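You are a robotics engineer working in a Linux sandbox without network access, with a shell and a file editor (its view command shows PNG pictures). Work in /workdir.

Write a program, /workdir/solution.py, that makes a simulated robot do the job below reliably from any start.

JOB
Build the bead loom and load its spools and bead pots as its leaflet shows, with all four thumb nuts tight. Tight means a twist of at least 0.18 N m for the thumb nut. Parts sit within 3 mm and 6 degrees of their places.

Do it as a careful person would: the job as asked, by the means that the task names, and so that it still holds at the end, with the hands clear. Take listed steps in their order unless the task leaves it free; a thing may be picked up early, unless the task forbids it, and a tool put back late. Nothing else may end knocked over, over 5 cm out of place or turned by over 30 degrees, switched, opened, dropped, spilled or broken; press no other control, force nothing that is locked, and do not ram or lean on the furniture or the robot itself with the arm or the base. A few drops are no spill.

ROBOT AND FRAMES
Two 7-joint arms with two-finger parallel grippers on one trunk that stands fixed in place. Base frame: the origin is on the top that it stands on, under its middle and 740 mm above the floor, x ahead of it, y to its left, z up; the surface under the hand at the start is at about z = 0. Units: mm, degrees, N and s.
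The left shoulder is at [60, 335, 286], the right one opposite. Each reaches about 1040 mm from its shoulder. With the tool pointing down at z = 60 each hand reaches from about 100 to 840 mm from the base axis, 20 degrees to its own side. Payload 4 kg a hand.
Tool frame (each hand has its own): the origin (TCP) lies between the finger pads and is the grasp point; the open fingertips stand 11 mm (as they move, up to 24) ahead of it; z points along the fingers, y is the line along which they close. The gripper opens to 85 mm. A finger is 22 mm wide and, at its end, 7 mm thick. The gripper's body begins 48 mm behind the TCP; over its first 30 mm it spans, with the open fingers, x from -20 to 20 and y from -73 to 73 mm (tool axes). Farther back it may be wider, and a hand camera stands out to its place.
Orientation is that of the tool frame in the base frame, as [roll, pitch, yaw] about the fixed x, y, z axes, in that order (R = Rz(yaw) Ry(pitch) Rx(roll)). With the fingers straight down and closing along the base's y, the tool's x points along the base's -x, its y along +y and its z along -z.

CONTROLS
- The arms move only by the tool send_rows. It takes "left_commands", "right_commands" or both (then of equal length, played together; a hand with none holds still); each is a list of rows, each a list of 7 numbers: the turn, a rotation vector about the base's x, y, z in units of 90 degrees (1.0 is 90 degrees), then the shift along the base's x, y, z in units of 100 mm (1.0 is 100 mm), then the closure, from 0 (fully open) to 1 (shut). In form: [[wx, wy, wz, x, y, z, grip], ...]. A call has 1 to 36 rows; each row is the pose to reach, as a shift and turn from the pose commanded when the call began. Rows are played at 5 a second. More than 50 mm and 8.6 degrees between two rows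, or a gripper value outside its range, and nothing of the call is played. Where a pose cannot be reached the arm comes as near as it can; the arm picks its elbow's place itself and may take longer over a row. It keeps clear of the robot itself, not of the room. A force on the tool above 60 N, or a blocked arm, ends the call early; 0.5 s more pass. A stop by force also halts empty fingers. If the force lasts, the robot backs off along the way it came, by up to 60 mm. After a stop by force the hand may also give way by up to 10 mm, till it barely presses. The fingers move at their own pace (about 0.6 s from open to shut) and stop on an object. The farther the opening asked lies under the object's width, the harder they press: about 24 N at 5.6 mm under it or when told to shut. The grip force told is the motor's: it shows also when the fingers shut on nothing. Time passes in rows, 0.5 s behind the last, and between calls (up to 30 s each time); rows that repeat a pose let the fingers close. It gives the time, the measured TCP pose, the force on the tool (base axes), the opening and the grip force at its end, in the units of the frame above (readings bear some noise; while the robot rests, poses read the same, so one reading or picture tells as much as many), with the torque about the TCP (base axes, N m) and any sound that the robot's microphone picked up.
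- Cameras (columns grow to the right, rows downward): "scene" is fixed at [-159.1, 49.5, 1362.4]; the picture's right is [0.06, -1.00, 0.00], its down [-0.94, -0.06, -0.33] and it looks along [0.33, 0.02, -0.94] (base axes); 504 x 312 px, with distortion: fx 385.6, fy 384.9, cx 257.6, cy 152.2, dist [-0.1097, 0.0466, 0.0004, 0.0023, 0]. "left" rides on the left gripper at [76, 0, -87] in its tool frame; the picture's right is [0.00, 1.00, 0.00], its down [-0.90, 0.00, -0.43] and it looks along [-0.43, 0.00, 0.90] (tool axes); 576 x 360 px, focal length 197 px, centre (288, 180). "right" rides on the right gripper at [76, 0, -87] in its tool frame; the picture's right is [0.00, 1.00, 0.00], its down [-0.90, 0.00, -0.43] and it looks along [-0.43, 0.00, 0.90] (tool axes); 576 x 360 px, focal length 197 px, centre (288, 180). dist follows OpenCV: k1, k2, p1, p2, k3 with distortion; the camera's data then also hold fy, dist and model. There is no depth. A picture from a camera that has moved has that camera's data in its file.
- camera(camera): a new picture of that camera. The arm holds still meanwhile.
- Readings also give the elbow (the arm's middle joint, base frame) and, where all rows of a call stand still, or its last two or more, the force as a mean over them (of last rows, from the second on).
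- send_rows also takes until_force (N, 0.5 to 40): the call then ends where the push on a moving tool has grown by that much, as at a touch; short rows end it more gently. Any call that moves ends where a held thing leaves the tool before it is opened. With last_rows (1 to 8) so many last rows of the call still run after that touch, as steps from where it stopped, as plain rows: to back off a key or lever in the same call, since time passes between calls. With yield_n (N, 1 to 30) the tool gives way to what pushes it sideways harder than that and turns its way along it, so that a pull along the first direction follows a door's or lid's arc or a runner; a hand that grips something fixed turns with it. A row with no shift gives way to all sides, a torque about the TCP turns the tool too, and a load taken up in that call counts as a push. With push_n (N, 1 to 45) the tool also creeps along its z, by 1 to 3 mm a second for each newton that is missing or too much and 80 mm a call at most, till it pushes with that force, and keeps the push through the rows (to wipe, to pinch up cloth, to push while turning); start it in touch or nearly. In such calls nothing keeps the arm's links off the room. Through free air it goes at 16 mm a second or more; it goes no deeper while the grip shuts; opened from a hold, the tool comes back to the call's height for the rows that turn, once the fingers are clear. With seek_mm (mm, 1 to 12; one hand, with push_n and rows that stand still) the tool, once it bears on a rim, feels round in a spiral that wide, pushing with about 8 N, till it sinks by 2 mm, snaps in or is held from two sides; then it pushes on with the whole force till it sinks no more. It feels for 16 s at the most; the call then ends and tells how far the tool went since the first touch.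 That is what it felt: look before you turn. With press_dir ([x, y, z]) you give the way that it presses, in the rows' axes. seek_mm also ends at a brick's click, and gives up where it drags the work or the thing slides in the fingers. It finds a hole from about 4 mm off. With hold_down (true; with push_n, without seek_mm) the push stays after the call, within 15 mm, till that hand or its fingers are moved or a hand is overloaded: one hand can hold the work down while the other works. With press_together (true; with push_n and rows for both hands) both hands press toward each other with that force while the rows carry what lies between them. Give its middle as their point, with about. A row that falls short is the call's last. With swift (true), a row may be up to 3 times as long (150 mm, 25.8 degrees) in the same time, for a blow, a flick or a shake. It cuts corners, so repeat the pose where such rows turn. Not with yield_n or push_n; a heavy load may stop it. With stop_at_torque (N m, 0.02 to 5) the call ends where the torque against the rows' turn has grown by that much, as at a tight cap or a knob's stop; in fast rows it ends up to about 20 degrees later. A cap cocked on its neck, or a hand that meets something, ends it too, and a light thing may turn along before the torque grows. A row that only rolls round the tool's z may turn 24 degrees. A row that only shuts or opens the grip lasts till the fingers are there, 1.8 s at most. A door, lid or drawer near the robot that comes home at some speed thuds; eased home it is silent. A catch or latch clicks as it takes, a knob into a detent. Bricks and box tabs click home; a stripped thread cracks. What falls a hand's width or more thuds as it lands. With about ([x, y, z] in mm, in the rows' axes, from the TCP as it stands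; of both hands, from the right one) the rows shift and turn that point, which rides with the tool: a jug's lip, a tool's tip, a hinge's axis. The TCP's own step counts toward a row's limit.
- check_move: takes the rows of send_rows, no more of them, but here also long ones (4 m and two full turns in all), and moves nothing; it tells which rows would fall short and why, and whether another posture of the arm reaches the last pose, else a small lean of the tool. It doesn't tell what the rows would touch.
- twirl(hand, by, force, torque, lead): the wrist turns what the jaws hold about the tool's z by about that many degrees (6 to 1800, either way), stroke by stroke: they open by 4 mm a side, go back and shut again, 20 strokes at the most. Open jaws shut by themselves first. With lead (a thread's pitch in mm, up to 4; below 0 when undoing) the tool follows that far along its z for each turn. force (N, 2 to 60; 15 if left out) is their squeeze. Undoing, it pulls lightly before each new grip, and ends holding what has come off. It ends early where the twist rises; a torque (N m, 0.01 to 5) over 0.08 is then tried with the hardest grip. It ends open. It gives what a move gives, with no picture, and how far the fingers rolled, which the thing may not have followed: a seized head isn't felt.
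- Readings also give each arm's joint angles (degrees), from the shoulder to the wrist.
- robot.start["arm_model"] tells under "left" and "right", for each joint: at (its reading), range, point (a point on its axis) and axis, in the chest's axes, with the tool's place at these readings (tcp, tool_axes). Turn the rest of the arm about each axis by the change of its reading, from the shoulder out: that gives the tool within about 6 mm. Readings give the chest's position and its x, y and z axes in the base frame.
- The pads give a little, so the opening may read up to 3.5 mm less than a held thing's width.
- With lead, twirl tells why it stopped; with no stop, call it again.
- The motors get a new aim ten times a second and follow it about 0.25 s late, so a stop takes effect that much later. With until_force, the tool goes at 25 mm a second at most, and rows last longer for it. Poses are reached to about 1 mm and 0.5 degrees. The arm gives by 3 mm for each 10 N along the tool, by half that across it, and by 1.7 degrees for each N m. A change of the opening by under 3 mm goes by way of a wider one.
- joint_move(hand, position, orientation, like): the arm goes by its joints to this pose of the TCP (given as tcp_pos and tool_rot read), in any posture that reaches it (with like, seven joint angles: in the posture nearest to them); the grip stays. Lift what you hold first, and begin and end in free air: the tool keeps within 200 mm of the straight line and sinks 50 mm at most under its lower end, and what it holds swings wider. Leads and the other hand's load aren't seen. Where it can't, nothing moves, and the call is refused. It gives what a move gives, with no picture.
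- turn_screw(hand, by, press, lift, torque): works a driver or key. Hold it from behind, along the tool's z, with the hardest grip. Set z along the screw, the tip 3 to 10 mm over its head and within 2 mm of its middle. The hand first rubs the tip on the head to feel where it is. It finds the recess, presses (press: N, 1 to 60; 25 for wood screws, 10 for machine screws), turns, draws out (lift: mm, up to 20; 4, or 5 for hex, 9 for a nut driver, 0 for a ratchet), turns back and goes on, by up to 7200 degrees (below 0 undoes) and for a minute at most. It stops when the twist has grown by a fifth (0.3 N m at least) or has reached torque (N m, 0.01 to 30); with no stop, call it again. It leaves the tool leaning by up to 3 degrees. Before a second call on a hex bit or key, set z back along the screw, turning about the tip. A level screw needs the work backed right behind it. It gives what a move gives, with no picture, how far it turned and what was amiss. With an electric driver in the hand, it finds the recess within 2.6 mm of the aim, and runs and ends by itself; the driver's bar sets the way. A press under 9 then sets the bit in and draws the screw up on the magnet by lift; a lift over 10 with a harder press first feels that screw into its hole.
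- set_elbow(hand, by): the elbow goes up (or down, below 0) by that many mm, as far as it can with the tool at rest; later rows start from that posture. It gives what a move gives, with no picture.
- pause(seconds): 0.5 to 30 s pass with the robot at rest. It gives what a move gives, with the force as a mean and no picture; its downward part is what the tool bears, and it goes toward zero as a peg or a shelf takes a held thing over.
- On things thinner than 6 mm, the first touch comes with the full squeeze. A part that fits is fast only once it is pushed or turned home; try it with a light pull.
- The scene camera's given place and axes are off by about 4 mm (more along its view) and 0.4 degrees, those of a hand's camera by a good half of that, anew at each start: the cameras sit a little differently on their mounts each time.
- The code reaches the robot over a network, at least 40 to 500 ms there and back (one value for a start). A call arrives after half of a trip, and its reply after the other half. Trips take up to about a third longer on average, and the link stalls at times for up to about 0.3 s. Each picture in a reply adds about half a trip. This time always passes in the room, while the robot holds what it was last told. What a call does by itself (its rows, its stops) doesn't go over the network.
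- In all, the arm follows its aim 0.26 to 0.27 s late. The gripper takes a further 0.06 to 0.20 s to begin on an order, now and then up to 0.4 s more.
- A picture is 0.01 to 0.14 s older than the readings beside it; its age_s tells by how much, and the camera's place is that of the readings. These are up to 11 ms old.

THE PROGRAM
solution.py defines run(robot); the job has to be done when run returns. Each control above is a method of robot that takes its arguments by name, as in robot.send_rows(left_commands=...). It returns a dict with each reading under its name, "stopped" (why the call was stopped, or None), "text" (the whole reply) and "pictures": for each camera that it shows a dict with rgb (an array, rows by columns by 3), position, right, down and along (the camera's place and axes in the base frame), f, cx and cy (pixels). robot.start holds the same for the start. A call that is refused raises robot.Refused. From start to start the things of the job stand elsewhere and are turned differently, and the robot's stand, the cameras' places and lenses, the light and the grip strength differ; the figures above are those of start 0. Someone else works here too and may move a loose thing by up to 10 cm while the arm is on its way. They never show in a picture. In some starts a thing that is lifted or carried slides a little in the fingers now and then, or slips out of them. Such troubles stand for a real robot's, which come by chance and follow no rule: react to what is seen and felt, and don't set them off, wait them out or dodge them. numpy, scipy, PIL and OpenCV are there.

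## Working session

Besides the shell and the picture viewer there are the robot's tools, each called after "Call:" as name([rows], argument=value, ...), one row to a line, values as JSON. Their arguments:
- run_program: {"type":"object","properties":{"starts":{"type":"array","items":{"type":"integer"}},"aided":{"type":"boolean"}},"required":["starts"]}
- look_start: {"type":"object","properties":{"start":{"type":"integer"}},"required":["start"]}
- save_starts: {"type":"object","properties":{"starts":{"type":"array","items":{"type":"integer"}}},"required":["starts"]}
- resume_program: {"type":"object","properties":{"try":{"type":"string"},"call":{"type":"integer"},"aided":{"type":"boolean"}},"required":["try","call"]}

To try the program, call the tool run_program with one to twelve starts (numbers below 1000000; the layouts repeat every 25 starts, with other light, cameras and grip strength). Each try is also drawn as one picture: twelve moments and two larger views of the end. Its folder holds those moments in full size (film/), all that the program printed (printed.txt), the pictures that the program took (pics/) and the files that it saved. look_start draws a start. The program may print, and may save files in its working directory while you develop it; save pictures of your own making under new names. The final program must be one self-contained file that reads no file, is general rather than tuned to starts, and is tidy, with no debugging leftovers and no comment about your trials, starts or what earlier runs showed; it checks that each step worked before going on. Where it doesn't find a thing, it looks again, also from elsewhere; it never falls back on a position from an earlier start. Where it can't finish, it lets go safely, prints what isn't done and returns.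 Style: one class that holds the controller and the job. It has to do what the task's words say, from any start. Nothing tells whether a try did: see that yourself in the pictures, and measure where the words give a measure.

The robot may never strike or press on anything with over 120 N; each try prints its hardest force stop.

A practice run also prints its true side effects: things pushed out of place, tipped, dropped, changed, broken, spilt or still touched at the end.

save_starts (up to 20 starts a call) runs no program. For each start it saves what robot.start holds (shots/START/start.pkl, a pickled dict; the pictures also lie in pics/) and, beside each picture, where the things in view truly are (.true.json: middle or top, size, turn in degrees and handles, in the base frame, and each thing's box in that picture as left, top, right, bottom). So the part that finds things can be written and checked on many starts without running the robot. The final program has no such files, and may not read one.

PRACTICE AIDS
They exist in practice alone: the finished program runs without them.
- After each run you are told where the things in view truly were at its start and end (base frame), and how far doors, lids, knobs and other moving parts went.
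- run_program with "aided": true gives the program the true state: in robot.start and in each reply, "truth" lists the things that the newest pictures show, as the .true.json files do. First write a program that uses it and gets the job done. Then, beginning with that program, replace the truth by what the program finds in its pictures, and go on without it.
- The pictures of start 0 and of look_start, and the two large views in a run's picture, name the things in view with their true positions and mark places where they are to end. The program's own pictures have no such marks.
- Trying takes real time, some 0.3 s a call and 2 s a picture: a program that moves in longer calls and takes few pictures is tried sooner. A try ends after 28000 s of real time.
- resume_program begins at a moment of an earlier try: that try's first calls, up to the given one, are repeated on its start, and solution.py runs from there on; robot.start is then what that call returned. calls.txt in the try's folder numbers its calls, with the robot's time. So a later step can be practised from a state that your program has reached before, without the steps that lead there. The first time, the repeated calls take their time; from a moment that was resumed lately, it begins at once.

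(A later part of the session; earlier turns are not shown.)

```bash
cd /workdir; cat src/n_search.py src/f_find.py
```

```text
    # ------------------------------------------------------------ finding the kit

    def lacking(self):
        return KIT + Counter(rack=1) - Counter(t.kind for t in self.things)

    def loose(self):
        return [t for t in self.things if t.kind in KIT and t.place is None and all(t is not a.held for a in self.arms.values())]

    def empty(self, places):
        return [place for place in places if all(t.place is not place for t in self.things)]

    def forget(self, item):
        self.things = [t for t in self.things if t is not item]

    def cells_round(self, point, radius):
        cells = self.table_cells(min(radius / 3, 30), widen=60)
        return cells[norm(cells[:, :2] - point[:2]) < radius]

    def maps_of(self, views, cells):
        return TableMaps(views, cells.min(0) - 30, cells.max(0) + 30)

    def calibrate(self, items):
        """Finds from the first look round how the cameras sit on the hands."""
        fit_mounts(items, self.views, self.things)
        for arm in self.arms.values():
            own = [view for view in self.views if view.arm is arm]
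            arm.calibrated = sum(len(best_views(item, own, 3)) for item in items if own) > 2
        for view in self.views:
            self.aim_view(view)

    def find_kit(self):
        """Looks over the table for the base, the leaflets and the parts. Returns whether the base is there."""
        arms, cells = list(self.arms.values()), self.table_cells(30)
        for height in (195, 240):
            self.views += self.look_over(cells, 3, arms, most=22, height=height)
            for arm in arms:
                arm.tint = mat_tint([view for view in self.views if view.arm is arm], self.corner, arm.tint)
            maps = TableMaps(self.views, self.corner - MAT - 60, self.corner + 20)
            places = maps.likely_poses('base', SHAPES['base'].rests[0], 1)
            if places:
                self.base = thing('base', places[0][1])
                self.things = [self.base]
                self.calibrate(self.things)
                if judged(self.base, self.views, []).score > LIKELY:
                    break
        else:
            return False
        corner = find_mat(self.views)
        self.corner = self.corner if corner is None else corner
        self.find_leaflets()
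        for arm in arms:
            own = [view for view in self.views if view.arm is arm]
            self.views += self.look_over(self.cells_round(middle_of(self.base), 150), 3, [arm], own, most=3)
        self.calibrate([self.base])
        maps = self.maps_of(self.views, cells)
        self.things += find_things(maps, self.lacking(), self.things)
        self.calibrate([t for t in self.things if standing(t)])
        spots = maps.odd_spots()
        spots = spots[spots[:, 1] < self.corner[1] + NEIGHBOUR]
        known = KDTree(np.vstack([cloud_of(t)[:, :2] for t in self.things]))
        self.clutter = balls(np.c_[spots, np.full(len(spots), 6)][known.query(spots)[0] > 10], 3)
        self.look_closer(maps)
        return True

    def find_leaflets(self):
        self.leaflets, slack = [], np.array([12, 15, 1e-3, 1e-3, 1e-3, 1e-3])
        for leaflet in LEAFLETS:
            fits = [fit(t, best_views(t, self.views, 6), self.things, slack, (9, 6, 4, 2, 1.5))
                    for t in self.leaflet_places(leaflet, (-16, 0), span(-60, 60, 20))]
            best = max(fits, key=lambda t: t.support)
            self.leaflets += [thing('leaflet', pose((0, y, 0)) @ best.pose) for y in (-10, 10)]

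    def look_closer(self, maps):
        """Looks from near by at the places in the maps that are most like the parts still lacking."""
        for kind in self.lacking():
            visited = []
            for item in proposals(maps, kind, all_rests(kind), self.things):
                if not self.lacking()[kind] or len(visited) == 4:
                    break
                if all(norm(middle_of(item) - place) > 50 for place in visited):
                    visited.append(middle_of(item))
                    self.search(self.cells_round(visited[-1], 40), times=4, height=160, trust=True)

    def search(self, cells, times=3, height=175, trust=False):
        """Looks over the cells anew: checks the things known to lie there, unless they are trusted, and finds lacking ones."""
        views = self.look_over(cells, times, self.ready_arms(), most=len(cells) // 30 + 2 * times, height=height) if len(cells) else []
        if not views:
            return None
        maps, region = self.maps_of(views, cells), KDTree(cells[:, :2])
        if not trust:
            self.sight_base(views, search=False)
            for item in self.loose() + [t for t in self.things if t.kind == 'rack']:
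                if region.query(middle_of(item)[:2])[0] < 25:
                    seen = settled(item, views, [t for t in self.things if t is not item])
                    if seen.score > LIKELY:
                        item.pose = seen.pose
                    else:
                        self.forget(item)
        guesses = [thing(place.kind, self.base.pose @ raised(place.seat, height)) for step in STEPS for place in self.empty(step)
                   for height in span(0, place.depth + THREAD, 6)]
        guesses = [t for t in guesses if region.query(middle_of(t)[:2])[0] < 25]
        self.things += find_things(maps, self.lacking(), self.things, guesses)
        return maps

    def find_again(self, kind, point):
        """Looks for a part that has gone: round the point, and then all over the table."""
        count = sum(t.kind == kind for t in self.things)
        for cells in (self.cells_round(point, 130), self.table_cells(30, widen=60)):
            maps = self.search(cells)
            if maps and sum(t.kind == kind for t in self.things) <= count:
                self.look_closer(maps)
            if sum(t.kind == kind for t in self.things) > count:
                return True
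        return False

    def move_base(self, where):
        for item in self.things:
            if item.place:
                item.pose = where @ inverse(self.base.pose) @ item.pose
        self.base.pose = where

    def sight_base(self, views, search=True):
        """Corrects the base's place from the views, or finds it anew if it isn't there. Returns whether it was."""
        others = [t for t in self.things if t is not self.base]
        seen = judged(self.base, views, others, reaches=(6, 4, 2, 1.5, 1.5))
        if seen.score > GLIMPSED and (search or seen.seen > 150):
            self.move_base(seen.pose)
            return True
        if search:
            cells = self.cells_round(middle_of(self.base), 250)
            views = self.look_over(cells, 2, self.ready_arms())
            places = self.maps_of(views, cells).likely_poses('base', SHAPES['base'].rests[0], 3)
            fits = [judged(thing('base', where @ spin(yaw)), views, []) for _, where in places for yaw in (0, 180)]
            best = max([judged(self.base, views, others)] + fits, key=lambda t: t.score)
            if best.score > GLIMPSED:
                self.move_base(best.pose)
        return False

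    def ready_arms(self):
        return [arm for arm in self.arms.values() if arm.calibrated]
# ---------------------------------------------------------------- finding things

CELL, LAYER = 2.5, 4.0
SURE, LIKELY = 0.52, 0.42       # scores at which a thing counts as found
GLIMPSED = 0.3                  # and at which one picture confirms a known thing
TONES = np.array([[1 / 3, 1, 0], [1 / 3, -1, 1], [1 / 3, 0, -1]], np.float32)


def mat_tint(views, corner, otherwise):
    """The green mat's colour in these views, which all other colours are told from."""
    cells = grid(corner[0] - span(8, MAT[0] - 8, 10), corner[1] - span(8, MAT[1] - 8, 10), [0])
    tones = [np.zeros((0, 3))]
    for view in views:
        pixels, _, clear = sighted(view, cells)
        tones.append(light_at(view, pixels)[clear] @ TONES)
    tones = np.vstack(tones)
    tones = tones[(np.abs(tones[:, 1] + 0.04) < 0.11) & (tones[:, 0] > 3.8)]
    return np.median(tones, 0) if len(tones) > 100 else otherwise


def likeness(view, light, stuff):
    """How much these pixel values look like the stuff, from 0 to 1."""
    mean, spread = np.array(COLOURS[stuff], np.float32)
    apart = light @ (TONES / spread) - ((view.arm.tint + mean) / spread).astype(np.float32)
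    return 1 / (1 + (np.einsum('...k,...k', apart, apart) / 5) ** 2)


class TableMaps:
    """What the views agree on in level layers over a stretch of the table: edges and colours."""

    def __init__(self, views, low, high):
        self.views = views
        self.xs, self.ys = np.arange(low[0], high[0], CELL), np.arange(low[1], high[1], CELL)
        self.smooth = [np.log(cv2.GaussianBlur(view.rgb, (0, 0), 0.7) + 10) for view in views]
        self.layers = {}

    def layer(self, level):
        if level not in self.layers:
            cells = grid(self.xs, self.ys, [level * LAYER]).astype(np.float32)
            sums, total = np.zeros((2 + len(COLOURS), len(cells)), np.float32), np.zeros(len(cells), np.float32)
            for view, light in zip(self.views, self.smooth):
                distance = norm(cells - view.camera[:3, 3].astype(np.float32))
                shown = np.flatnonzero(distance < 520)
                shown = shown[sighted(view, cells[shown])[2]]
                if len(shown):
                    around = cells[shown] + 1.5 * np.array([X, -X, Y, -Y])[:, None]
                    values = sample(light, project(view.camera, around)[0])
                    dx, dy = values[0] - values[1], values[2] - values[3]
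                    xx, yy, xy = (np.einsum('nk,nk->n', a, b) for a, b in ((dx, dx), (dy, dy), (dx, dy)))
                    weight = (250 / np.maximum(distance[shown], 200)) ** 3
                    edges = [(xx - yy) / (xx + yy + 0.03), 2 * xy / (xx + yy + 0.03)]
                    mean = values.mean(0)
                    sums[:, shown] += weight * np.array(edges + [likeness(view, mean, stuff) for stuff in COLOURS])
                    total[shown] += weight
            maps = (sums / (total + 0.1)).reshape(-1, len(self.xs), len(self.ys))
            self.layers[level] = dict(zip(['along y', 'aslant', *COLOURS], maps))
        return self.layers[level]

    def weighted_sum(self, name, points, weights):
        """The sum of a map's values at the points, for every shift of the points from cell to cell."""
        total = np.zeros((len(self.xs), len(self.ys)), np.float32)
        rows, columns = total.shape
        for (i, j, level), weight in zip(np.round(points / (CELL, CELL, LAYER)).astype(int), weights):
            if abs(i) < rows and abs(j) < columns:
                source = self.layer(max(level, 0))[name][max(i, 0):rows + min(i, 0), max(j, 0):columns + min(j, 0)]
                total[max(-i, 0):rows + min(-i, 0), max(-j, 0):columns + min(-j, 0)] += np.float32(weight) * source
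        return total

    def likely_poses(self, kind, rest, count):
        """The places and headings at which a thing lying in this way matches the maps best."""
        item, above = thing(kind, rest), np.array([0.1, 0.1, 400])
        points, along = outline(item, above)
        level = np.flatnonzero(np.abs(along[:, 2]) < 0.7)
        level = level[np.linspace(0, len(level) - 1, min(len(level), 60)).astype(int)]
        points, heading = points[level], np.arctan2(along[level, 1], along[level, 0])
        patches = {stuff: spots[::len(spots) // 8 + 1] for stuff, spots in top_patches(item).items()}
        if SHAPES[kind].round and abs(rest[2, 2]) > 0.99:
            yaws = [0]
        else:
            yaws = span(0, 360, np.degrees(4 / SHAPES[kind].radius))[:-1]
            if any(np.allclose(rest @ flip, spin(180) @ rest, atol=0.1) for flip in SHAPES[kind].flips):
                yaws = yaws[yaws < 180]
        best, best_yaw = np.zeros((2, len(self.xs), len(self.ys)), np.float32)
        for yaw in yaws:
            turned, double = carry(spin(yaw), points), 2 * (heading + np.radians(yaw))
            edges = (self.weighted_sum('along y', turned, -np.cos(double) / len(points))
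                     + self.weighted_sum('aslant', turned, -np.sin(double) / len(points)))
            colour = sum(self.weighted_sum(stuff, carry(spin(yaw), spots), np.full(len(spots), 1 / len(spots)))
                         for stuff, spots in patches.items()) / len(patches)
            score = colour * (edges + 0.1)
            best_yaw[score > best] = yaw
            best = np.maximum(best, score)
        i, j = np.nonzero((best == ndimage.maximum_filter(best, 7)) & (best > 0.04))
        order = np.argsort(-best[i, j])[:count]
        return [(best[a, b], pose((self.xs[a], self.ys[b], 0), (0, 0, best_yaw[a, b])) @ rest) for a, b in zip(i[order], j[order])]

    def odd_spots(self):
        """Places where something lies that is neither a mat nor wood."""
        layer = self.layer(1)
        seen = sum(layer[stuff] for stuff in COLOURS)
        plain = layer['mat'] + layer['grey mat'] + layer['wood']
        i, j = np.nonzero(ndimage.binary_opening(plain < 0.2 * seen, np.ones((2, 2))))
        return np.c_[self.xs[i], self.ys[j]]


def top_patches(item):
    """For each stuff, points just under the thing's surface where it shows from above."""
    model = SHAPES[item.kind]
    cloud = cloud_of(item)
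    step = max(model.radius / 30, 1)
    spots = grid(*(span(cloud[:, k].min(), cloud[:, k].max(), step) for k in (0, 1)), [0])
    eye = np.array([0.1, 0.1, 1e4])
    depth = depth_of(item, eye, spots - eye, 1.5)
    spots[:, 2] = eye[2] * (1 - depth.min(0))
    stuffs = np.array([s.stuff for s in model.solids])[depth.argmin(0)]
    shown = np.isfinite(spots[:, 2])
    return {stuff: spots[shown & (stuffs == stuff)] for stuff in set(stuffs[shown])
            if np.sum(shown & (stuffs == stuff)) > 0.03 * shown.sum()}


def colour_match(item, views, others):
    """How well the thing's colours agree with the pictures, from 0 to 1."""
    model = SHAPES[item.kind]
    cloud = cloud_of(item)
    stuffs = np.array([s.stuff for s in model.solids])
    found = {}
    for view in views:
        eye, pixels = view.camera[:3, 3], project(view.camera, cloud)[0].clip(0, SIZE)
        step = max(np.sqrt(np.ptp(pixels, axis=0).prod() / 900), 1)
        rays = pixel_rays(view.camera, grid(*(span(pixels[:, k].min(), pixels[:, k].max(), step) for k in (0, 1))))
        depth = depth_of(item, eye, rays, 0.8)
        hit = np.isfinite(depth.min(0))
        points, solid = eye + rays[hit] * depth.min(0)[hit, None], depth.argmin(0)[hit]
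        pixels, _, clear = sighted(view, points)
        clear &= ~hidden_by(others, eye, points, -1.0)
        for stuff in set(stuffs[solid[clear]]):
            light = light_at(view, pixels[clear & (stuffs[solid] == stuff)])
            found.setdefault(stuff, []).extend(likeness(view, light, stuff))
    share = np.sqrt([len(values) for values in found.values()])
    return float(np.prod([np.mean(values) + 0.02 for values in found.values()] ** (share / share.sum()))) if found else 0.0


def judged(item, views, others, spread=LYING, **options):
    """The thing fitted to its best views, with a score from 0 to 1 for being there."""
    views = best_views(item, views, 6)
    others = [o for o in others if o is not item]
    item = fit(item, views, others, spread, **options)
    item.colour = colour_match(item, views, others) if item.seen else 0.0
    item.score = item.support * np.sqrt(item.colour)
    return item


def overlap(a, b):
    """Whether two things take up the same room."""
    if norm(middle_of(a) - middle_of(b)) > SHAPES[a.kind].radius + SHAPES[b.kind].radius:
        return False
    return any(inside(SHAPES[q.kind].solids, carry(inverse(q.pose) @ p.pose, SHAPES[p.kind].core)).mean() > 0.2
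               for p, q in ((a, b), (b, a)))


def tilt_from(rest, where):
    """The angle between the sides that are up in two poses of a thing."""
    return np.degrees(np.arccos(np.clip(rest[2, :3] @ where[2, :3], -1, 1)))


def standing(item):
    """The thing set straight on the table, the rack or the base if it nearly stands so, else None."""
    model = SHAPES[item.kind]
    for variant in variants(item.kind, item.pose):
        if tilt_from(model.rests[0], variant) < 11:
            turn = variant[:3, :3] @ model.rests[0][:3, :3].T
            where = spin(np.degrees(np.arctan2(turn[1, 0] - turn[0, 1], turn[0, 0] + turn[1, 1]))) @ model.rests[0]
            shift = middle_of(item) - carry(where, [model.middle])[0]
            for floor in (0, 14, 18):
                if abs(shift[2] - floor) < 3.5:
                    return thing(item.kind, pose((shift[0], shift[1], floor)) @ where)
    return None


def settled(item, views, others):
    """The thing fitted in the way that it lies: standing straight, or else leaning or tumbled."""
    starts = [item]
    if SHAPES[item.kind].round and len(SHAPES[item.kind].flips) == 1:
        widest = max(SHAPES[item.kind].solids, key=lambda s: s.half[0] ** 2 * min(s.half[2], 10))
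        starts.append(thing(item.kind, item.pose @ pose(2 * widest.centre, (0, 180, 0))))
    found = [judged(t, views, others) for t in [standing(item)] if t]
    for start in starts:
        leaning = judged(start, views, others, LOOSE)
        bottom = cloud_of(leaning)[:, 2].min()
        leaning.score -= 0.04 + max(-1.5 - bottom, 0) / 20
        found.append(judged(standing(leaning), views, others) if standing(leaning) else leaning)
    return max(found, key=lambda t: t.score)


def all_rests(kind):
    """The ways in which a thing may lie or lean, on the table or on something low."""
    return [raised(rest, lift) for rest in SHAPES[kind].rests + SHAPES[kind].leans for lift in (0, 8, 16)]


def proposals(maps, kind, rests, known):
    """Things of this kind that the maps suggest, the likeliest first."""
    poses = sorted((p for rest in rests for p in maps.likely_poses(kind, rest, 40)), key=lambda p: -p[0])
    items = (thing(kind, where) for _, where in poses)
    return (t for t in items if not any(overlap(t, other) for other in known))


def find_things(maps, wanted, known, guesses=()):
    """Looks in the maps for the wanted number of each kind; first as they usually lie, then in any way
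    and where they are guessed to be."""
    found = []

    def choose(candidates, least):
        for item in sorted(candidates, key=lambda t: -t.score):
            lacking = wanted[item.kind] - sum(t.kind == item.kind for t in found)
            if item.score > least and lacking > 0 and not any(overlap(item, t) for t in known + found):
                found.append(item)

    def propose(kind, rests, count):
        return islice(proposals(maps, kind, rests, known + found), count)

    for kind in sorted(+wanted, key=lambda k: -SHAPES[k].radius):
        candidates = [judged(t, maps.views, known + found) for t in propose(kind, SHAPES[kind].rests[:1], wanted[kind] + 6)]
        choose([settled(t, maps.views, known + found) for t in candidates if t.score > 0.4], SURE)
    candidates = []
    for kind, count in (wanted - Counter(t.kind for t in found)).items():
        candidates += [settled(t, maps.views, known + found)
                       for t in [*propose(kind, all_rests(kind), 30 * count), *(t for t in guesses if t.kind == kind)]]
    choose(candidates, LIKELY)
    return found
```

```bash
cd /workdir; cat src/d_view.py src/e_fit.py; cat dev/ed.py dev/rl.py dev/u6.py dev/t17.py dev/par.sh dev/load.py; ls runs/022 runs/022/* | head -40
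```

```text
# ---------------------------------------------------------------- pictures

FOCAL = 196.6
SIZE = np.array([576, 360])


def project(camera, points):
    """Pixels and depths of points in a hand camera."""
    local = (points - camera[:3, 3]) @ camera[:3, :3]
    return FOCAL * local[..., :2] / np.maximum(local[..., 2:], 1e-3) + (SIZE - 1) / 2, local[..., 2]


def pixel_rays(camera, pixels):
    """The rays through pixels, scaled to unit depth."""
    return np.c_[(pixels - (SIZE - 1) / 2) / FOCAL, np.ones(len(pixels))] @ camera[:3, :3].T


def hand_screen(mount, gap, margin):
    """For each pixel, the depth at which the camera's own hand hides the view."""
    rays = pixel_rays(mount, grid(np.arange(0.5, SIZE[1], 2), np.arange(0.5, SIZE[0], 2))[:, ::-1])
    depth = np.full(len(rays), 1e4)
    for low, high in [*hand_boxes(gap, gap)[:5], ((-20, 0, -100), (20, 80 * gap / 85, -30))]:
        for side in (1, -1):
            solid = box(low, high, 'black')
            solid.centre[1] *= side
            depth = np.minimum(depth, ray_entry(solid, mount[:3, 3], rays))
    depth = cv2.resize(depth.reshape(SIZE[::-1] // 2).astype(np.float32), SIZE, interpolation=cv2.INTER_NEAREST)
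    return cv2.erode(depth, np.ones((2 * margin + 1, 2 * margin + 1)))


def screened(screen, camera, occluders):
    """The screen with these balls painted in."""
    screen = screen.copy()
    pixels, depth = project(camera, occluders[:, :3])
    for (u, v), d, radius in zip(pixels, depth, occluders[:, 3]):
        if d > radius and abs(u) < 2000 and abs(v) < 2000:
            disc = cv2.circle(np.full_like(screen, 1e4), (int(u), int(v)), int(FOCAL * radius / d), float(d), -1)
            np.minimum(screen, disc, out=screen)
    return screen


def sample(image, pixels, nearest=False):
    """The image's values at any array of pixels."""
    flat = pixels.reshape(-1, 2).astype(np.float32)
    count = len(flat)
    flat = np.resize(flat, (count // 256 + 1, 256, 2))
    values = cv2.remap(image, flat, None, cv2.INTER_NEAREST if nearest else cv2.INTER_LINEAR)
    return values.reshape((-1,) + image.shape[2:])[:count].reshape(pixels.shape[:-1] + image.shape[2:])


def sharpened(rgb):
    """The picture, sharpened till its edges are about as steep as a good camera's."""
    def steepness(image):
        slope = np.hypot(*np.gradient(image.mean(2)))
        return np.sort(slope, None)[-3000:].mean()

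    rgb = rgb.astype(np.float32)
    detail, soft = rgb - cv2.GaussianBlur(rgb, (0, 0), 1.0), steepness(cv2.GaussianBlur(rgb, (0, 0), 1.5))
    amounts = [0, 1, 2, 3.5]
    amount = np.interp(2.3 * soft, [steepness(rgb + k * detail) for k in amounts], amounts)
    return np.maximum(rgb + np.float32(amount) * detail, 0)


def light_at(view, pixels):
    """The logarithm of the picture's values, in which a shadow changes no colour."""
    return np.log(sample(view.rgb, pixels) + 10)


def sighted(view, points):
    """Pixels and depths of points, and which of them are in the picture and clear of the robot."""
    pixels, depth = project(view.camera, points)
    framed = (np.abs(pixels - (SIZE - 1) / 2) < SIZE / 2 - 4).all(-1) & (depth > 30)
    return pixels, depth, framed & (depth < sample(view.screen, pixels, nearest=True))


def find_mat(views):
    """The green mat's far left corner: the mat is cooler in colour than the wood all round it."""
    step, band = 2, 5
    xs, ys = np.arange(0, 760, step), np.arange(-400, 1100, step)
    points = grid(xs, ys, [0]).reshape(len(xs), len(ys), 3)
    contrast, weight = np.zeros((2, 2, len(xs), len(ys)), np.float32)
    for view in views:
        pixels, depth, clear = sighted(view, points)
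        warmth = light_at(view, pixels) @ (1, 0, -1)
        for axis in (0, 1):
            smooth = ndimage.uniform_filter1d(warmth, band, axis)
            good = ndimage.minimum_filter1d(clear & (depth < 750), 2 * band + 1, axis) * (300 / np.maximum(depth, 200)) ** 2
            contrast[axis] += good * np.clip(np.roll(smooth, -3, axis) - np.roll(smooth, 3, axis), -0.5, 0.5)
            weight[axis] += good
    rise = contrast / (weight + 0.05)
    deep, wide = (int(length / step) for length in MAT)
    across = ndimage.uniform_filter1d(rise[0], wide, 1, mode='constant', origin=(wide - 1) // 2) * wide
    along = ndimage.uniform_filter1d(rise[1], deep, 0, mode='constant', origin=(deep - 1) // 2) * deep
    score = (across - np.roll(across, deep, 0) + 2 * along - np.roll(along, wide, 1)) * (ys > 360) * (xs > MAT[0])[:, None]
    i, j = np.unravel_index(score.argmax(), score.shape)
    return np.array([xs[i], ys[j]], float) if min(across[i, j], along[i, j]) > 10 else None


# ---------------------------------------------------------------- fitting models to pictures

LYING = np.array([4, 4, 1e-3, 1e-3, 1e-3, 8])       # how far a fit may shift and turn a thing, along x, y and z
LOOSE = np.array([4, 4, 4, 10, 10, 10])


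def thing(kind, where):
    return SimpleNamespace(kind=kind, pose=where, place=None, moves=0, misses=0, turned=0.0, tight=False)


def middle_of(item):
    return carry(item.pose, [SHAPES[item.kind].middle])[0]


def cloud_of(item):
    return carry(item.pose, SHAPES[item.kind].cloud)


def variants(kind, where):
    """All poses in which a thing looks as it does in this one; a round thing's in steps, from one with y level."""
    model, turns = SHAPES[kind], [np.eye(4)]
    if model.round:
        level = np.degrees(np.arctan2(where[2, 1], where[2, 0])) if abs(where[2, 2]) < 0.999 else 0
        turns = [spin(level + angle) for angle in range(0, 360, 15)]
    return np.array([where @ turn @ flip for turn in turns for flip in model.flips])


def depth_of(item, eye, rays, shrink=0.0):
    """Where rays from the eye enter each of the thing's solids."""
    turn = item.pose[:3, :3]
    return np.array([ray_entry(s, (eye - item.pose[:3, 3]) @ turn, rays @ turn, shrink) for s in SHAPES[item.kind].solids])


def hidden_by(items, eye, points, shrink):
    hidden, rays = np.zeros(len(points), bool), points - eye
    for item in items:
        offset = middle_of(item) - eye
        near = norm(np.cross(rays, offset)) < SHAPES[item.kind].radius * norm(rays)
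        if near.any():
            hidden[near] |= depth_of(item, eye, rays[near], shrink).min(0) < 1
    return hidden


def outline(item, eye):
    """Points on the thing's edges and on its round parts' sides as seen from the eye, with their tangents."""
    model = SHAPES[item.kind]
    points, along = [model.edge_points], [model.edge_along]
    local = (eye - item.pose[:3, 3]) @ item.pose[:3, :3]
    for s in model.solids:
        offset = (local - s.centre)[:2]
        if s.round and norm(offset) > s.half[0]:
            angle, z = grid(np.arctan2(*offset[::-1]) + np.arccos(s.half[0] / norm(offset)) * np.array([-1, 1]),
                            span(1 - s.half[2], s.half[2] - 1, model.step) if s.half[2] > 2 else []).T
            points.append(s.centre + np.c_[s.half[0] * np.cos(angle), s.half[0] * np.sin(angle), z])
            along.append(np.tile(Z, (len(z), 1)))
    points, along = carry(item.pose, np.vstack(points)), np.vstack(along) @ item.pose[:3, :3].T
    shown = ~hidden_by([item], eye, points, 0.15)
    return points[shown], along[shown]


def match_edges(item, view, others, reach):
    """Looks across the thing's outline for the picture's edges, up to reach pixels away."""
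    eye = view.camera[:3, 3]
    points, along = outline(item, eye)
    pixels, depth, clear = sighted(view, points)
    tangent = project(view.camera, points + 0.1 * along)[0] - pixels
    scale = norm(tangent) / 0.1
    clear &= scale * depth > 0.3 * FOCAL
    clear[clear] = ~hidden_by(others, eye, points[clear], -1.0)
    if clear.sum() < 4:
        return None
    points, pixels, depth, tangent = points[clear], pixels[clear], depth[clear], tangent[clear] / scale[clear, None] * 10
    normal = tangent[:, ::-1] * (1, -1)
    steps = np.arange(-reach - 1, reach + 1.1, 0.5)
    across = pixels[:, None] + steps[:, None] * normal[:, None]
    profile = sum(sample(view.rgb, across + k * tangent[:, None]) for k in (-1, 0, 1)) / 3
    slope = norm((profile[:, 2:] - profile[:, :-2]) / (profile.mean(1, keepdims=True) + 10))
    steps, before, here, after = steps[2:-2], slope[:, :-2], slope[:, 1:-1], slope[:, 2:]
    appeal = ((here > before) & (here >= after)) * here / (here + 0.15) * np.exp(-(steps / reach) ** 2)
    best = np.arange(len(points)), appeal.argmax(1)
    a, b, c = before[best], here[best], after[best]
    offset = steps[best[1]] + np.clip(0.25 * (a - c) / np.minimum(a - 2 * b + c, -1e-6), -0.5, 0.5)
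    strength = np.clip((b - 0.03) / 0.12, 0, 1) * (appeal[best] > 0)
    pull = np.c_[FOCAL * normal, -((pixels - (SIZE - 1) / 2) * normal).sum(1)] / depth[:, None] @ view.camera[:3, :3].T
    return SimpleNamespace(view=view, points=points, pull=pull, offset=offset, strength=strength)


def best_views(item, views, count):
    """The views that show most of the thing from nearest."""
    cloud = SHAPES[item.kind].cloud
    cloud = carry(item.pose, cloud[::len(cloud) // 40 + 1])
    worth = [np.mean(sighted(view, cloud)[2] / norm(cloud - view.camera[:3, 3])) for view in views]
    return [views[i] for i in np.argsort(worth)[::-1][:count] if worth[i] > max(worth) / 4]


def lever(matches, frame):
    """How each edge's offset changes as the points shift and turn about a frame's axes."""
    turning = np.radians(np.cross(matches.points - frame[:3, 3], matches.pull))
    return np.c_[matches.pull @ frame[:3, :3], turning @ frame[:3, :3]]


def robust_step(levers, offsets, strengths, spread, strayed, reach):
    """The step that best brings edges onto their matches, held back by the spread expected of the whole fit."""
    step = np.zeros(len(spread))
    for width in (0.6 * reach, 0.4 * reach, 0.25 * reach):
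        weight = strengths / (1 + ((offsets - levers @ step) / width) ** 2) ** 2
        normal = levers.T * weight @ levers + np.diag(2 / spread ** 2)
        step = np.linalg.solve(normal, levers.T @ (weight * offsets) - 2 * strayed / spread ** 2)
    return step


def fit(item, views, others=(), spread=LYING, reaches=(4, 3, 2, 1.5, 1.5)):
    """The thing, moved till its outline lies on the pictures' edges.
    Its support is the share of the outline that then does."""
    item, strayed = thing(item.kind, item.pose), np.zeros(6)
    item.support = item.seen = 0.0
    for reach in reaches:
        found = [m for m in (match_edges(item, view, others, reach) for view in views) if m]
        if not found:
            break
        frame = pose(middle_of(item))
        levers = np.vstack([lever(m, frame) for m in found])
        offsets, strengths = np.hstack([m.offset for m in found]), np.hstack([m.strength for m in found])
        step = robust_step(levers, offsets, strengths, spread, strayed, reach)
        strayed += step
        item.pose = frame @ pose(step[:3], step[3:]) @ inverse(frame) @ item.pose
        item.support = np.mean(strengths * np.exp(-((offsets - levers @ step) / 0.8) ** 2))
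        item.seen = len(offsets)
    return item


def fit_mounts(items, views, others=(), reaches=(6, 4, 3, 2, 1.5, 1.5)):
    """Finds how the cameras really sit on the hands, together with the poses of things that lie on the table."""
    arms = list({view.arm.hand: view.arm for view in views}.values())
    spread = np.r_[np.tile([2.5, 2.5, 5, 0.25, 0.25, 0.25], len(arms)), np.tile(LYING, len(items))]
    for reach in reaches:
        frames = [pose(middle_of(item)) for item in items]
        levers, offsets, strengths = [], [], []
        for i, item in enumerate(items):
            for m in (match_edges(item, view, [o for o in others if o is not item], reach)
                      for view in best_views(item, views, len(views))):
                if m:
                    rows = np.zeros((len(m.offset), len(arms) + len(items), 6))
                    rows[:, [arm is m.view.arm for arm in arms].index(True)] = -lever(m, m.view.camera)
                    rows[:, len(arms) + i] = lever(m, frames[i])
                    levers.append(rows.reshape(len(rows), -1))
                    offsets.append(m.offset)
                    strengths.append(m.strength / 4)
        strayed = np.zeros((len(arms) + len(items), 6))
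        for k, arm in enumerate(arms):
            error = inverse(MOUNT) @ arm.mount
            strayed[k] = np.r_[error[:3, 3], turn_between(np.eye(4), error)]
        steps = robust_step(np.vstack(levers), np.hstack(offsets), np.hstack(strengths), spread, strayed.ravel(), reach)
        steps = [pose(step[:3], step[3:]) for step in steps.reshape(-1, 6)]
        for arm, step in zip(arms, steps):
            arm.mount = arm.mount @ step
        for item, frame, step in zip(items, frames, steps[len(arms):]):
            item.pose = frame @ step @ inverse(frame) @ item.pose
        for view in views:
            view.camera = view.tool @ view.arm.mount


def sub(path, old, new):
    path='/workdir/src/'+path if '/' not in path else path
    s=open(path).read(); assert s.count(old)==1, (path, s.count(old), old); open(path,'w').write(s.replace(old,new))
def between(path, a, b, new):
    path='/workdir/src/'+path if '/' not in path else path
    s=open(path).read(); assert s.count(a)==1, (path, s.count(a), a); i=s.index(a); j=s.index(b,i) if b else len(s); open(path,'w').write(s[:i]+new+s[j:])
exec(open('/workdir/dev/load.py').read())
def run_log(name):
    d=pickle.load(open(glob.glob(f'/workdir/runs/{name}/log.pkl')[0],'rb')); log=d['log']
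    st=dict(log[0]['last'],arm_model=d['arm_model'])
    b=LoomBuilder(SimpleNamespace(start=st)); b.log=log; b.final=d['things']
    return b
def view_of(b,n):
    l=b.log[n]; a=b.arms[l['hand']]; a.mount=l['mount']; a.tint=l['tint']; a.calibrated=not np.allclose(a.mount,MOUNT); b.corner=l['corner']; b.reply=l['last']
    p=dict(l['pic']); p['rgb']=cv2.imdecode(p['rgb'],1); v=b.make_view(a,p); v.raw=p['rgb']; v.n=n; v.why=l['why']; v.truth=l['truth']; v.things=[]; v.held=None
    for t in l['things']:
        i=thing(t['kind'],t['pose']); i.grip=t['grip']; i.seated=t['seated']; v.things.append(i)
        if t['held']: v.held=i; i.pose=v.tool@i.grip
    return v
def truth_of(v,item):
    c=[t for t in v.truth or [] if KIND.get(t['name'])==item.kind]
    return min(c,key=lambda t:norm(np.array(t['centre'])-middle_of(item))) if c else None
def label(im,s):
    cv2.putText(im,s,(3,12),0,0.42,(0,255,255),1); return im
exec(open('/workdir/dev/rl.py').read())
import resource
b=run_log('020_start6'); v=view_of(b,134); 
for h in ('left','right'): b.arms[h].calibrated=True
b.things=[thing(t['kind'],t['pose']) for t in b.final]; b.base=b.things[0]
for t,f in zip(b.things,b.final):
    if f['seated']: t.place=[p for s in STEPS for p in s if p.kind==t.kind and b.sits_in(t,p)][0]
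b.leaflets=[t for leaflet in LEAFLETS for t in b.leaflet_places(leaflet, [-10], (-20, 20))]
t=time.time(); p=b.plan(b.open_places(STEPS[3])); print(time.time()-t, p and (p.cost,p.take.arm.hand,p.take.tool,p.take.gap,p.target.poses[0]))
for nut in b.slack_nuts():
    grip = SimpleNamespace(tool=pose((0, 0, 33.6 - THREAD)) @ DOWN, held=np.zeros(3), width=25.7)
    site=b.site(nut,b.seat_target(nut.place).poses); t=time.time()
    w=b.ways_down(site,grip,b.ready_arms(),[(13,0,0,0)],225); print(time.time()-t,{h:(x.cost,x.joints,x.tool[:3,3]) for h,x in w.items()})
print(resource.getrusage(0).ru_maxrss//1024)
exec(open('/workdir/dev/load.py').read())
for s in map(int,sys.argv[1:]):
    b=ready(s); t0=time.process_time(); b.views+=b.start_views; b.corner=find_mat(b.views); b.find_leaflets(); o=[]; use=Counter()
    extra={17:('nut',(134,337,0),pose(turn=(0,0,0))),}
    for step in STEPS:
        places=list(step); n=0
        while places and n<10:
            n+=1; t1=time.process_time(); p=b.plan(places); t1=time.process_time()-t1
            if p is None:
                o.append(f"NONE {places[0].kind} {[middle_of(t).round().tolist() for t in b.loose() if t.kind==places[0].kind]} {t1:.0f}s"); break
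            put=p.put; use[p.take.arm.hand[0]]+=1
            tl=lambda T: np.degrees(np.arccos(min(1,-T[2,2])))
            if p.cost>7.5 or t1>8: o.append(f"{p.item.kind}{middle_of(p.item).round().astype(int).tolist()} {p.take.arm.hand[0]} c{p.cost:.0f}=g{p.grip.cost}+{p.take.cost:.0f}+{put.cost:.0f} t{tl(p.take.tool):.0f}/{tl(put.tool):.0f}{'' if p.target.place else ' STAGE'} {t1:.0f}s")
            p.item.pose=put.tool@inverse(p.grip.tool); p.item.moves+=1
            p.take.arm.parked=False; b.other(p.take.arm).parked=True; b.reply=dict(b.reply); b.reply[p.take.arm.hand+'_joint angles']=put.joints
            if p.target.place: p.item.place=p.target.place; places=[q for q in places if q is not p.target.place]
    print(s,f'{time.process_time()-t0:.0f}s',dict(use),' | '.join(o),flush=True)
#!/bin/bash
export OMP_NUM_THREADS=1 OPENBLAS_NUM_THREADS=1
python3 $1 $(seq 0 2 24) > /workdir/v/o1.txt 2>&1 &
python3 $1 $(seq 1 2 24) > /workdir/v/o2.txt 2>&1; wait
cat /workdir/v/o1.txt /workdir/v/o2.txt | sort -n -s
import pickle,glob,time,json,sys
sys.path.insert(0,'/workdir/dev')
from sheet import sheet
exec(''.join(open(f).read() for f in sorted(glob.glob('/workdir/src/[a-y]_*.py'))))
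np.set_printoptions(precision=2,suppress=True,linewidth=170)
KIND={'loom base':'base','loom cheek':'cheek','warp roller':'roller','comb bar':'comb','spool pin':'pin','blue thread spool':'blue spool','yellow thread spool':'yellow spool','red bead pot':'red pot','white bead pot':'white pot','teal bead pot':'teal pot','thumb nut':'nut','peg strip':'rack'}
def load(s):
    d=pickle.load(open(f'/workdir/data/{s}.pkl','rb'))
    b=LoomBuilder(SimpleNamespace(start=d['start'])); b.find_room(); b.start_views=b.views; b.views=[]
    for l in d['log']:
        b.reply=l['last']; v=b.make_view(b.arms[l['hand']],l['pic']); v.raw=l['pic']['rgb']; b.views.append(v)
    b.truth=[t for t in d['things'] if t['name'] in KIND]
    return b
def true_pose(t):
    k=KIND[t['name']]; m=pose(t['centre'],(0,0,t['yaw']))
    if k=='roller': return m@pose(turn=(90,0,0))
    m[2,3]=max(t['foot_top_z'][0],0); return m
def show(im,g=0.75): return (255*(np.clip(im,0,255)/255.)**g).astype('u1')[...,::-1].copy()
def crop(item,v,size=240,others=(),reach=1.5,pad=10,dots=True,g=0.75):
    px,_=project(v.camera,carry(item.pose,SHAPES[item.kind].cloud)); c=(px.max(0)+px.min(0))/2; s=size/((px.max(0)-px.min(0)).max()+pad)
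    A=np.array([[s,0,size/2-s*c[0]],[0,s,size/2-s*c[1]]]); rgb=v.rgb if hasattr(v,'rgb') else np.exp(v.light+getattr(v,'balance',0))-10
    im=show(cv2.warpAffine(rgb.astype('f4'),A,(size,size),flags=cv2.INTER_CUBIC),g)
    m=match_edges(item,v,others,reach)
    if m and dots:
        for u,w,o in zip(project(v.camera,m.points)[0],m.strength,m.offset): cv2.circle(im,tuple(np.round(A@[*u,1]).astype(int)),1,(0,255,0) if w>0.3 and abs(o)<0.6 else (0,0,255),-1)
    return im
def mount_err(arm):
    e=inverse(MOUNT)@arm.mount; return np.r_[e[:3,3],turn_between(np.eye(4),e)]
def pose_err(a,b):
    return np.r_[middle_of(a)-middle_of(b),turn_between(b.pose,a.pose)]
def ready(s):
    b=load(s); F=pickle.load(open(f'/workdir/data/found{s}.pkl','rb'))
    for h,a in b.arms.items():
        a.mount=F['mounts'][h]; a.calibrated=True
        a.tint=mat_tint([v for v in b.views+b.start_views if v.arm is a],b.corner,a.tint)
    for v in b.views: b.aim_view(v)
    b.things=F['things']; b.odd=F['odd']; b.base=b.things[0]
    for t in b.things: t.moves=0; t.place=None; t.misses=0
    return bls: cannot access 'runs/022': No such file or directory
ls: cannot access 'runs/022/*': No such file or directory
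```

```bash
cd /workdir; ls runs; ls runs/022_start0; cat runs/022_start0/trace.txt | cut -c1-220 | head -120
```

```text
003_start1
004_start0
005_start1
006_start1
007_start1
008_start1
009_start1
010_start1
011_start1
012_start1
013_start1
014_start1
015_start0
015_start1
016_start25
016_start26
016_start27
016_start28
016_start29
016_start30
016_start31
016_start32
016_start33
016_start34
016_start35
016_start36
017_start37
017_start38
017_start39
017_start40
017_start41
017_start42
017_start43
017_start44
017_start45
017_start46
017_start47
017_start48
018_start49
019_start3
020_start5
020_start6
021_start6
022_start0
022_start1
022_start14
022_start2
022_start3
022_start4
022_start6
022_start7
022_start8
022_start9
calls.txt
film
film.png
pics
printed.txt
solution.py
states.pkl
trace.txt
views.pkl
138 kit True [510. 410.] 24 {} ['left', 'right'] cpu 51 wall 314
138 PLAN cheek[268.0, 360.0, 26.0]t0 right c3=g1+0+2 t0/0 gap33 seat[-102.0, 26.0] 6s w334
218   seen seat_part 25 0.75=0.86x0.77 n100 [0.6, 0.4] -0.3
218 PLAN cheek[92.0, 85.0, 26.0]t0 right c3=g1+0+2 t0/0 gap33 seat[-102.0, -54.0] 7s w416
276   seen seat_part 29 0.60=0.73x0.68 n98 [0.5, -0.4] -0.1
276 PLAN cheek[204.0, -121.0, 26.0]t0 right c3=g2+0+1 t0/0 gap33 seat[102.0, 26.0] 2s w482
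329   seen seat_part 33 0.67=0.81x0.68 n111 [0.4, 0.5] -0.2
329 PLAN cheek[201.0, 318.0, 26.0]t0 right c4=g2+1+1 t0/0 gap33 seat[102.0, -54.0] 1s w530
385   seen seat_part 37 0.68=0.71x0.93 n102 [-0.2, 0.4] -0.1
385 PLAN roller[329.0, -88.0, 12.0]t0 right c1=g0+0+0 t0/0 gap37 seat[122.0, -14.0] 0s w587
436   seen seat_part 41 0.68=0.79x0.73 n99 [0.7, 0.6] 0.1
436 PLAN roller[376.0, 284.0, 12.0]t0 left c6=g1+4+1 t15/0 gap37 seat[-122.0, -14.0] 3s w630
459   slide pick_up the arm was blocked (upper arm miss [0.5, -12.0, 28.8] F [-0.2, -0.4, 0.2] gap 37.0
480   SEARCH [377.0, 279.0] 43 views 43-47 gone [] new [] moved []
480   PICK FAILED
480 PLAN roller[376.0, 284.0, 12.0]t0 left c6=g1+4+0 t15/0 gap37 seat[-122.0, -14.0] 3s w664
506   slide pick_up the arm was blocked (upper arm miss [3.0, -12.3, 23.5] F [-0.5, -0.8, -0.1] gap 37.3
527   SEARCH [375.0, 277.0] 42 views 49-53 gone [] new [] moved []
527   PICK FAILED
527 PLAN roller[376.0, 284.0, 12.0]t0 left c11=g1+9+0 t15/0 gap37 seat[-122.0, -14.0] 7s w707
551   slide pick_up the arm was blocked (upper arm miss [1.8, -11.8, 24.3] F [-1.0, -0.6, 0.1] gap 36.9
572   SEARCH [377.0, 279.0] 43 views 55-59 gone [] new [] moved []
572   PICK FAILED
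572 PLAN roller[376.0, 284.0, 12.0]t0 left c11=g1+9+0 t15/0 gap37 seat[-122.0, -14.0] 8s w744
602   slide pick_up the arm was blocked (upper arm miss [1.7, -12.2, 25.1] F [0.5, -0.5, -0.9] gap 37.7
626   SEARCH [375.0, 277.0] 42 views 61-65 gone [] new [] moved []
626   PICK FAILED
626 PLAN roller[376.0, 284.0, 12.0]t0 right c9=g1+7+2 t0/0 gap31 seat[-122.0, -14.0] 6s w785
698   seen seat_part 69 0.63=0.69x0.83 n105 [0.2, 0.1] -0.3
698 PLAN comb[310.0, -175.0, 9.0]t0 right c0=g0+0+0 t0/0 gap37 seat[78.0, -14.0] 1s w834
743   seen seat_part 73 0.72=0.80x0.79 n91 [0.3, 0.8] -0.0
743 PLAN comb[357.0, 365.0, 10.0]t0 left c1=g0+1+1 t0/0 gap37 seat[-78.0, -14.0] 0s w870
802   seen seat_part 77 0.68=0.73x0.86 n91 [0.5, -0.6] 0.1
802 PLAN nut[254.0, 23.0, 8.0]t0 left c0=g0+0+0 t0/0 gap43 seat[78.0, 26.0] 1s w909
854   seen seat_part 81 0.70=0.76x0.84 n68 [-0.6, 0.0] -0.0
870   roll left 225.0 225.0  [386.0, 28.8, 115.4] [1.0, 61.0, -80.0, 102.0, 63.0, 76.0, 68.0] F [0.7, 0.9, -0.8] T -0.01 gap 24.3
912   roll left 225.0 225.0  [386.5, 29.8, 114.4] [1.0, 61.0, -80.0, 102.0, 63.0, 76.0, 68.0] F [0.0, 2.5, -0.4] T 0.02 gap 24.0
950   twirl 205 205.0 2  to [383.3, 26.3, 116.3] [36.0, 32.0, -11.0, 103.0, 8.0, 46.0, 94.0] from q7 -50.0
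966   twirl 205 180.0 3 the twist at the wrist rose to the torqu to [383.4, 26.8, 115.8] [59.0, 32.0, 22.0, 104.0, -16.0, 46.0, 59.0] from q7 -56.0
993   twirl 205 11.0 2 the twist at the wrist rose to the torqu to [384.3, 26.8, 115.4] [85.0, 49.0, 71.0, 105.0, -51.0, 66.0, -38.0] from q7 -53.0
1011   tight 2196.0
1011 PLAN nut[160.0, -134.0, 8.0]t0 left c0=g0+0+0 t0/0 gap43 seat[78.0, -54.0] 1s w1220
1059   seen seat_part 86 0.66=0.70x0.88 n68 [-0.0, -0.2] 0.0
1081   roll left 225.0 225.0  [302.9, 28.6, 115.3] [5.0, 60.0, -84.0, 112.0, 63.0, 74.0, 54.0] F [-1.6, 0.7, 0.5] T 0.01 gap 25.4
1127   roll left 225.0 225.0  [303.1, 29.2, 115.4] [5.0, 59.0, -84.0, 112.0, 63.0, 74.0, 54.0] F [-0.7, 1.3, 0.2] T -0.01 gap 23.9
1165   twirl 205 205.0 2  to [304.2, 29.4, 115.6] [40.0, 27.0, -14.0, 113.0, 9.0, 41.0, 86.0] from q7 -56.0
1181   twirl 205 193.0 3 the twist at the wrist rose to the torqu to [303.2, 29.0, 115.7] [75.0, 28.0, 33.0, 115.0, -22.0, 43.0, 53.0] from q7 -54.0
1207   twirl 205 2.0 2 the twist at the wrist rose to the torqu to [302.5, 28.2, 116.1] [100.0, 51.0, 82.0, 115.0, -56.0, 69.0, -43.0] from q7 -51.0
1225   tight 2200.0
1225 PLAN nut[155.0, 247.0, 8.0]t0 right c2=g0+1+1 t15/15 gap43 seat[-78.0, -54.0] 2s w1470
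1284   seen seat_part 91 0.71=0.79x0.79 n70 [0.5, -0.1] -0.0
1309   roll right 225.0 225.0  [306.4, 184.7, 115.7] [97.0, 66.0, 79.0, 77.0, -64.0, 86.0, -86.0] F [-2.0, -1.5, -0.8] T 0.01 gap 24.2
1351   roll right 225.0 225.0  [307.7, 185.3, 115.1] [93.0, 58.0, 63.0, 76.0, -51.0, 76.0, -92.0] F [-1.1, 2.1, -0.4] T -0.03 gap 24.0
1386   twirl 205 205.0 2  to [307.9, 183.9, 114.9] [66.0, 45.0, 4.0, 75.0, -3.0, 60.0, -104.0] from q7 66.0
1401   twirl 205 180.0 3 the twist at the wrist rose to the torqu to [307.5, 184.6, 115.5] [55.0, 46.0, -18.0, 75.0, 15.0, 60.0, -66.0] from q7 67.0
1424   twirl 205 21.0 2 the twist at the wrist rose to the torqu to [307.4, 184.5, 115.4] [37.0, 61.0, -63.0, 74.0, 54.0, 76.0, 42.0] from q7 63.0
1442   tight 2206.0
1442 PLAN nut[219.0, -45.0, 11.0]t61 right c8=g1+2+5 t16/45 gap37 seat[-78.0, 26.0] 1s w1721
1474   base True [-2.8, 0.2] -0.57
1487   slide insert the force on the tool changed  miss [0.9, 0.5, 8.4] F [0.4, -0.4, 0.5] gap 23.8
1487   SEEK stopped in row 2 (right hand): it sank and bears again, or is held from two sides; the commanded pos ['first touch: [2.3, -2.3, -6.1]']
1498   seen seat_part 96 0.43=0.57x0.59 n78 [0.6, -1.3] -0.0
1507   base True [2.2, -1.1] -0.09
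1520   roll right 225.0 225.0  [387.2, 183.9, 114.6] [83.0, 62.0, 65.0, 66.0, -54.0, 81.0, -89.0] F [-0.7, -4.3, 1.7] T 0.0 gap 25.4
1564   roll right 225.0 225.0  [388.7, 181.6, 114.2] [82.0, 59.0, 58.0, 67.0, -48.0, 77.0, -91.0] F [2.1, 2.4, 0.8] T 0.01 gap 24.0
1599   twirl 205 205.0 2  to [385.3, 183.5, 115.3] [60.0, 50.0, 5.0, 65.0, -4.0, 65.0, -97.0] from q7 77.0
1617   twirl 205 188.0 3 the twist at the wrist rose to the torqu to [386.8, 182.7, 115.9] [43.0, 54.0, -33.0, 64.0, 28.0, 69.0, -52.0] from q7 74.0
1640   twirl 205 2.0 2 the twist at the wrist rose to the torqu to [386.9, 182.4, 115.9] [34.0, 63.0, -59.0, 63.0, 51.0, 78.0, 67.0] from q7 76.0
1658   tight 2195.0
1658 PLAN white pot[466.0, 233.0, 15.0]t0 right c1=g1+0+0 t0/0 gap45 seat[0.0, -26.0] 1s w1991
1710   seen seat_part 101 0.59=0.77x0.58 n49 [1.0, 0.9] 0.0
1710 PLAN teal pot[464.0, 93.0, 15.0]t0 right c2=g1+0+1 t0/0 gap45 seat[40.0, -26.0] 1s w2038
1756   seen seat_part 105 0.62=0.72x0.75 n50 [-0.7, 0.0] 0.0
1756 PLAN red pot[442.0, -228.0, 15.0]t0 right c3=g2+0+1 t0/0 gap45 seat[-40.0, -26.0] 1s w2071
1766   seen pick_up 106 0.46=0.72x0.40 n72 [0.2, 0.7] -0.0
1816   seen seat_part 109 0.39=0.51x0.59 n52 [-0.2, -0.5] 0.0
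1816 PLAN pin[160.0, -89.0, 31.0]t0 right c0=g0+0+0 t0/0 gap23 seat[-28.0, 50.0] 0s w2122
1862   slide insert the force on the tool changed  miss [0.6, 1.2, 14.9] F [0.0, -0.4, -1.0] gap 6.0
1862   SEEK  ['first touch: [2.4, -1.6, -2.3]']
1888   seen seat_part 113 0.28=0.40x0.47 n86 [-0.7, -0.7] 0.0
1905   base True [1.2, -1.4] -0.52
1905   SEARCH [411.0, 133.0] 29 views 114-118 gone [] new [] moved ['pin[409.0, 132.0, 36.0]t0>pin[411.0, 130.0, 31.0]t0']
1905 PLAN pin[411.0, 130.0, 31.0]t0 right c0=g0+0+0 t0/0 gap23 seat[-28.0, 50.0] 0s w2222
1918   seen pick_up 119 0.56=0.71x0.63 n80 [-0.4, -1.5] -0.0
1931   TRUE SLIDE 120 [0.4, -0.8, 4.7]
1937   TRUE SLIDE 121 [0.0, -0.1, 5.2]
1944   slide insert the force on the tool changed  miss [-0.7, 1.8, 10.8] F [-0.2, -0.1, 2.4] gap 6.1
1953   seen seat_part 122 0.55=0.73x0.57 n85 [0.1, -0.8] -0.0
1953 PLAN pin[83.0, 180.0, 31.0]t0 right c1=g0+1+0 t0/0 gap23 seat[28.0, 50.0] 0s w2267
2003   seen seat_part 126 0.53=0.71x0.57 n85 [-0.2, -0.1] 0.0
2003 PLAN blue spool[494.0, -117.0, 18.0]t0 right c0=g0+0+0 t0/0 gap44 seat[-28.0, 50.0] 1s w2308
2057   seen seat_part 130 0.60=0.73x0.67 n104 [1.5, -0.2] 0.0
2057 PLAN yellow spool[448.0, 330.0, 18.0]t0 left c1=g0+1+1 t0/0 gap44 seat[28.0, 50.0] 0s w2346
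2114   seen seat_part 134 0.56=0.67x0.72 n105 [0.7, -0.1] 0.0
2120 LEFT []
```

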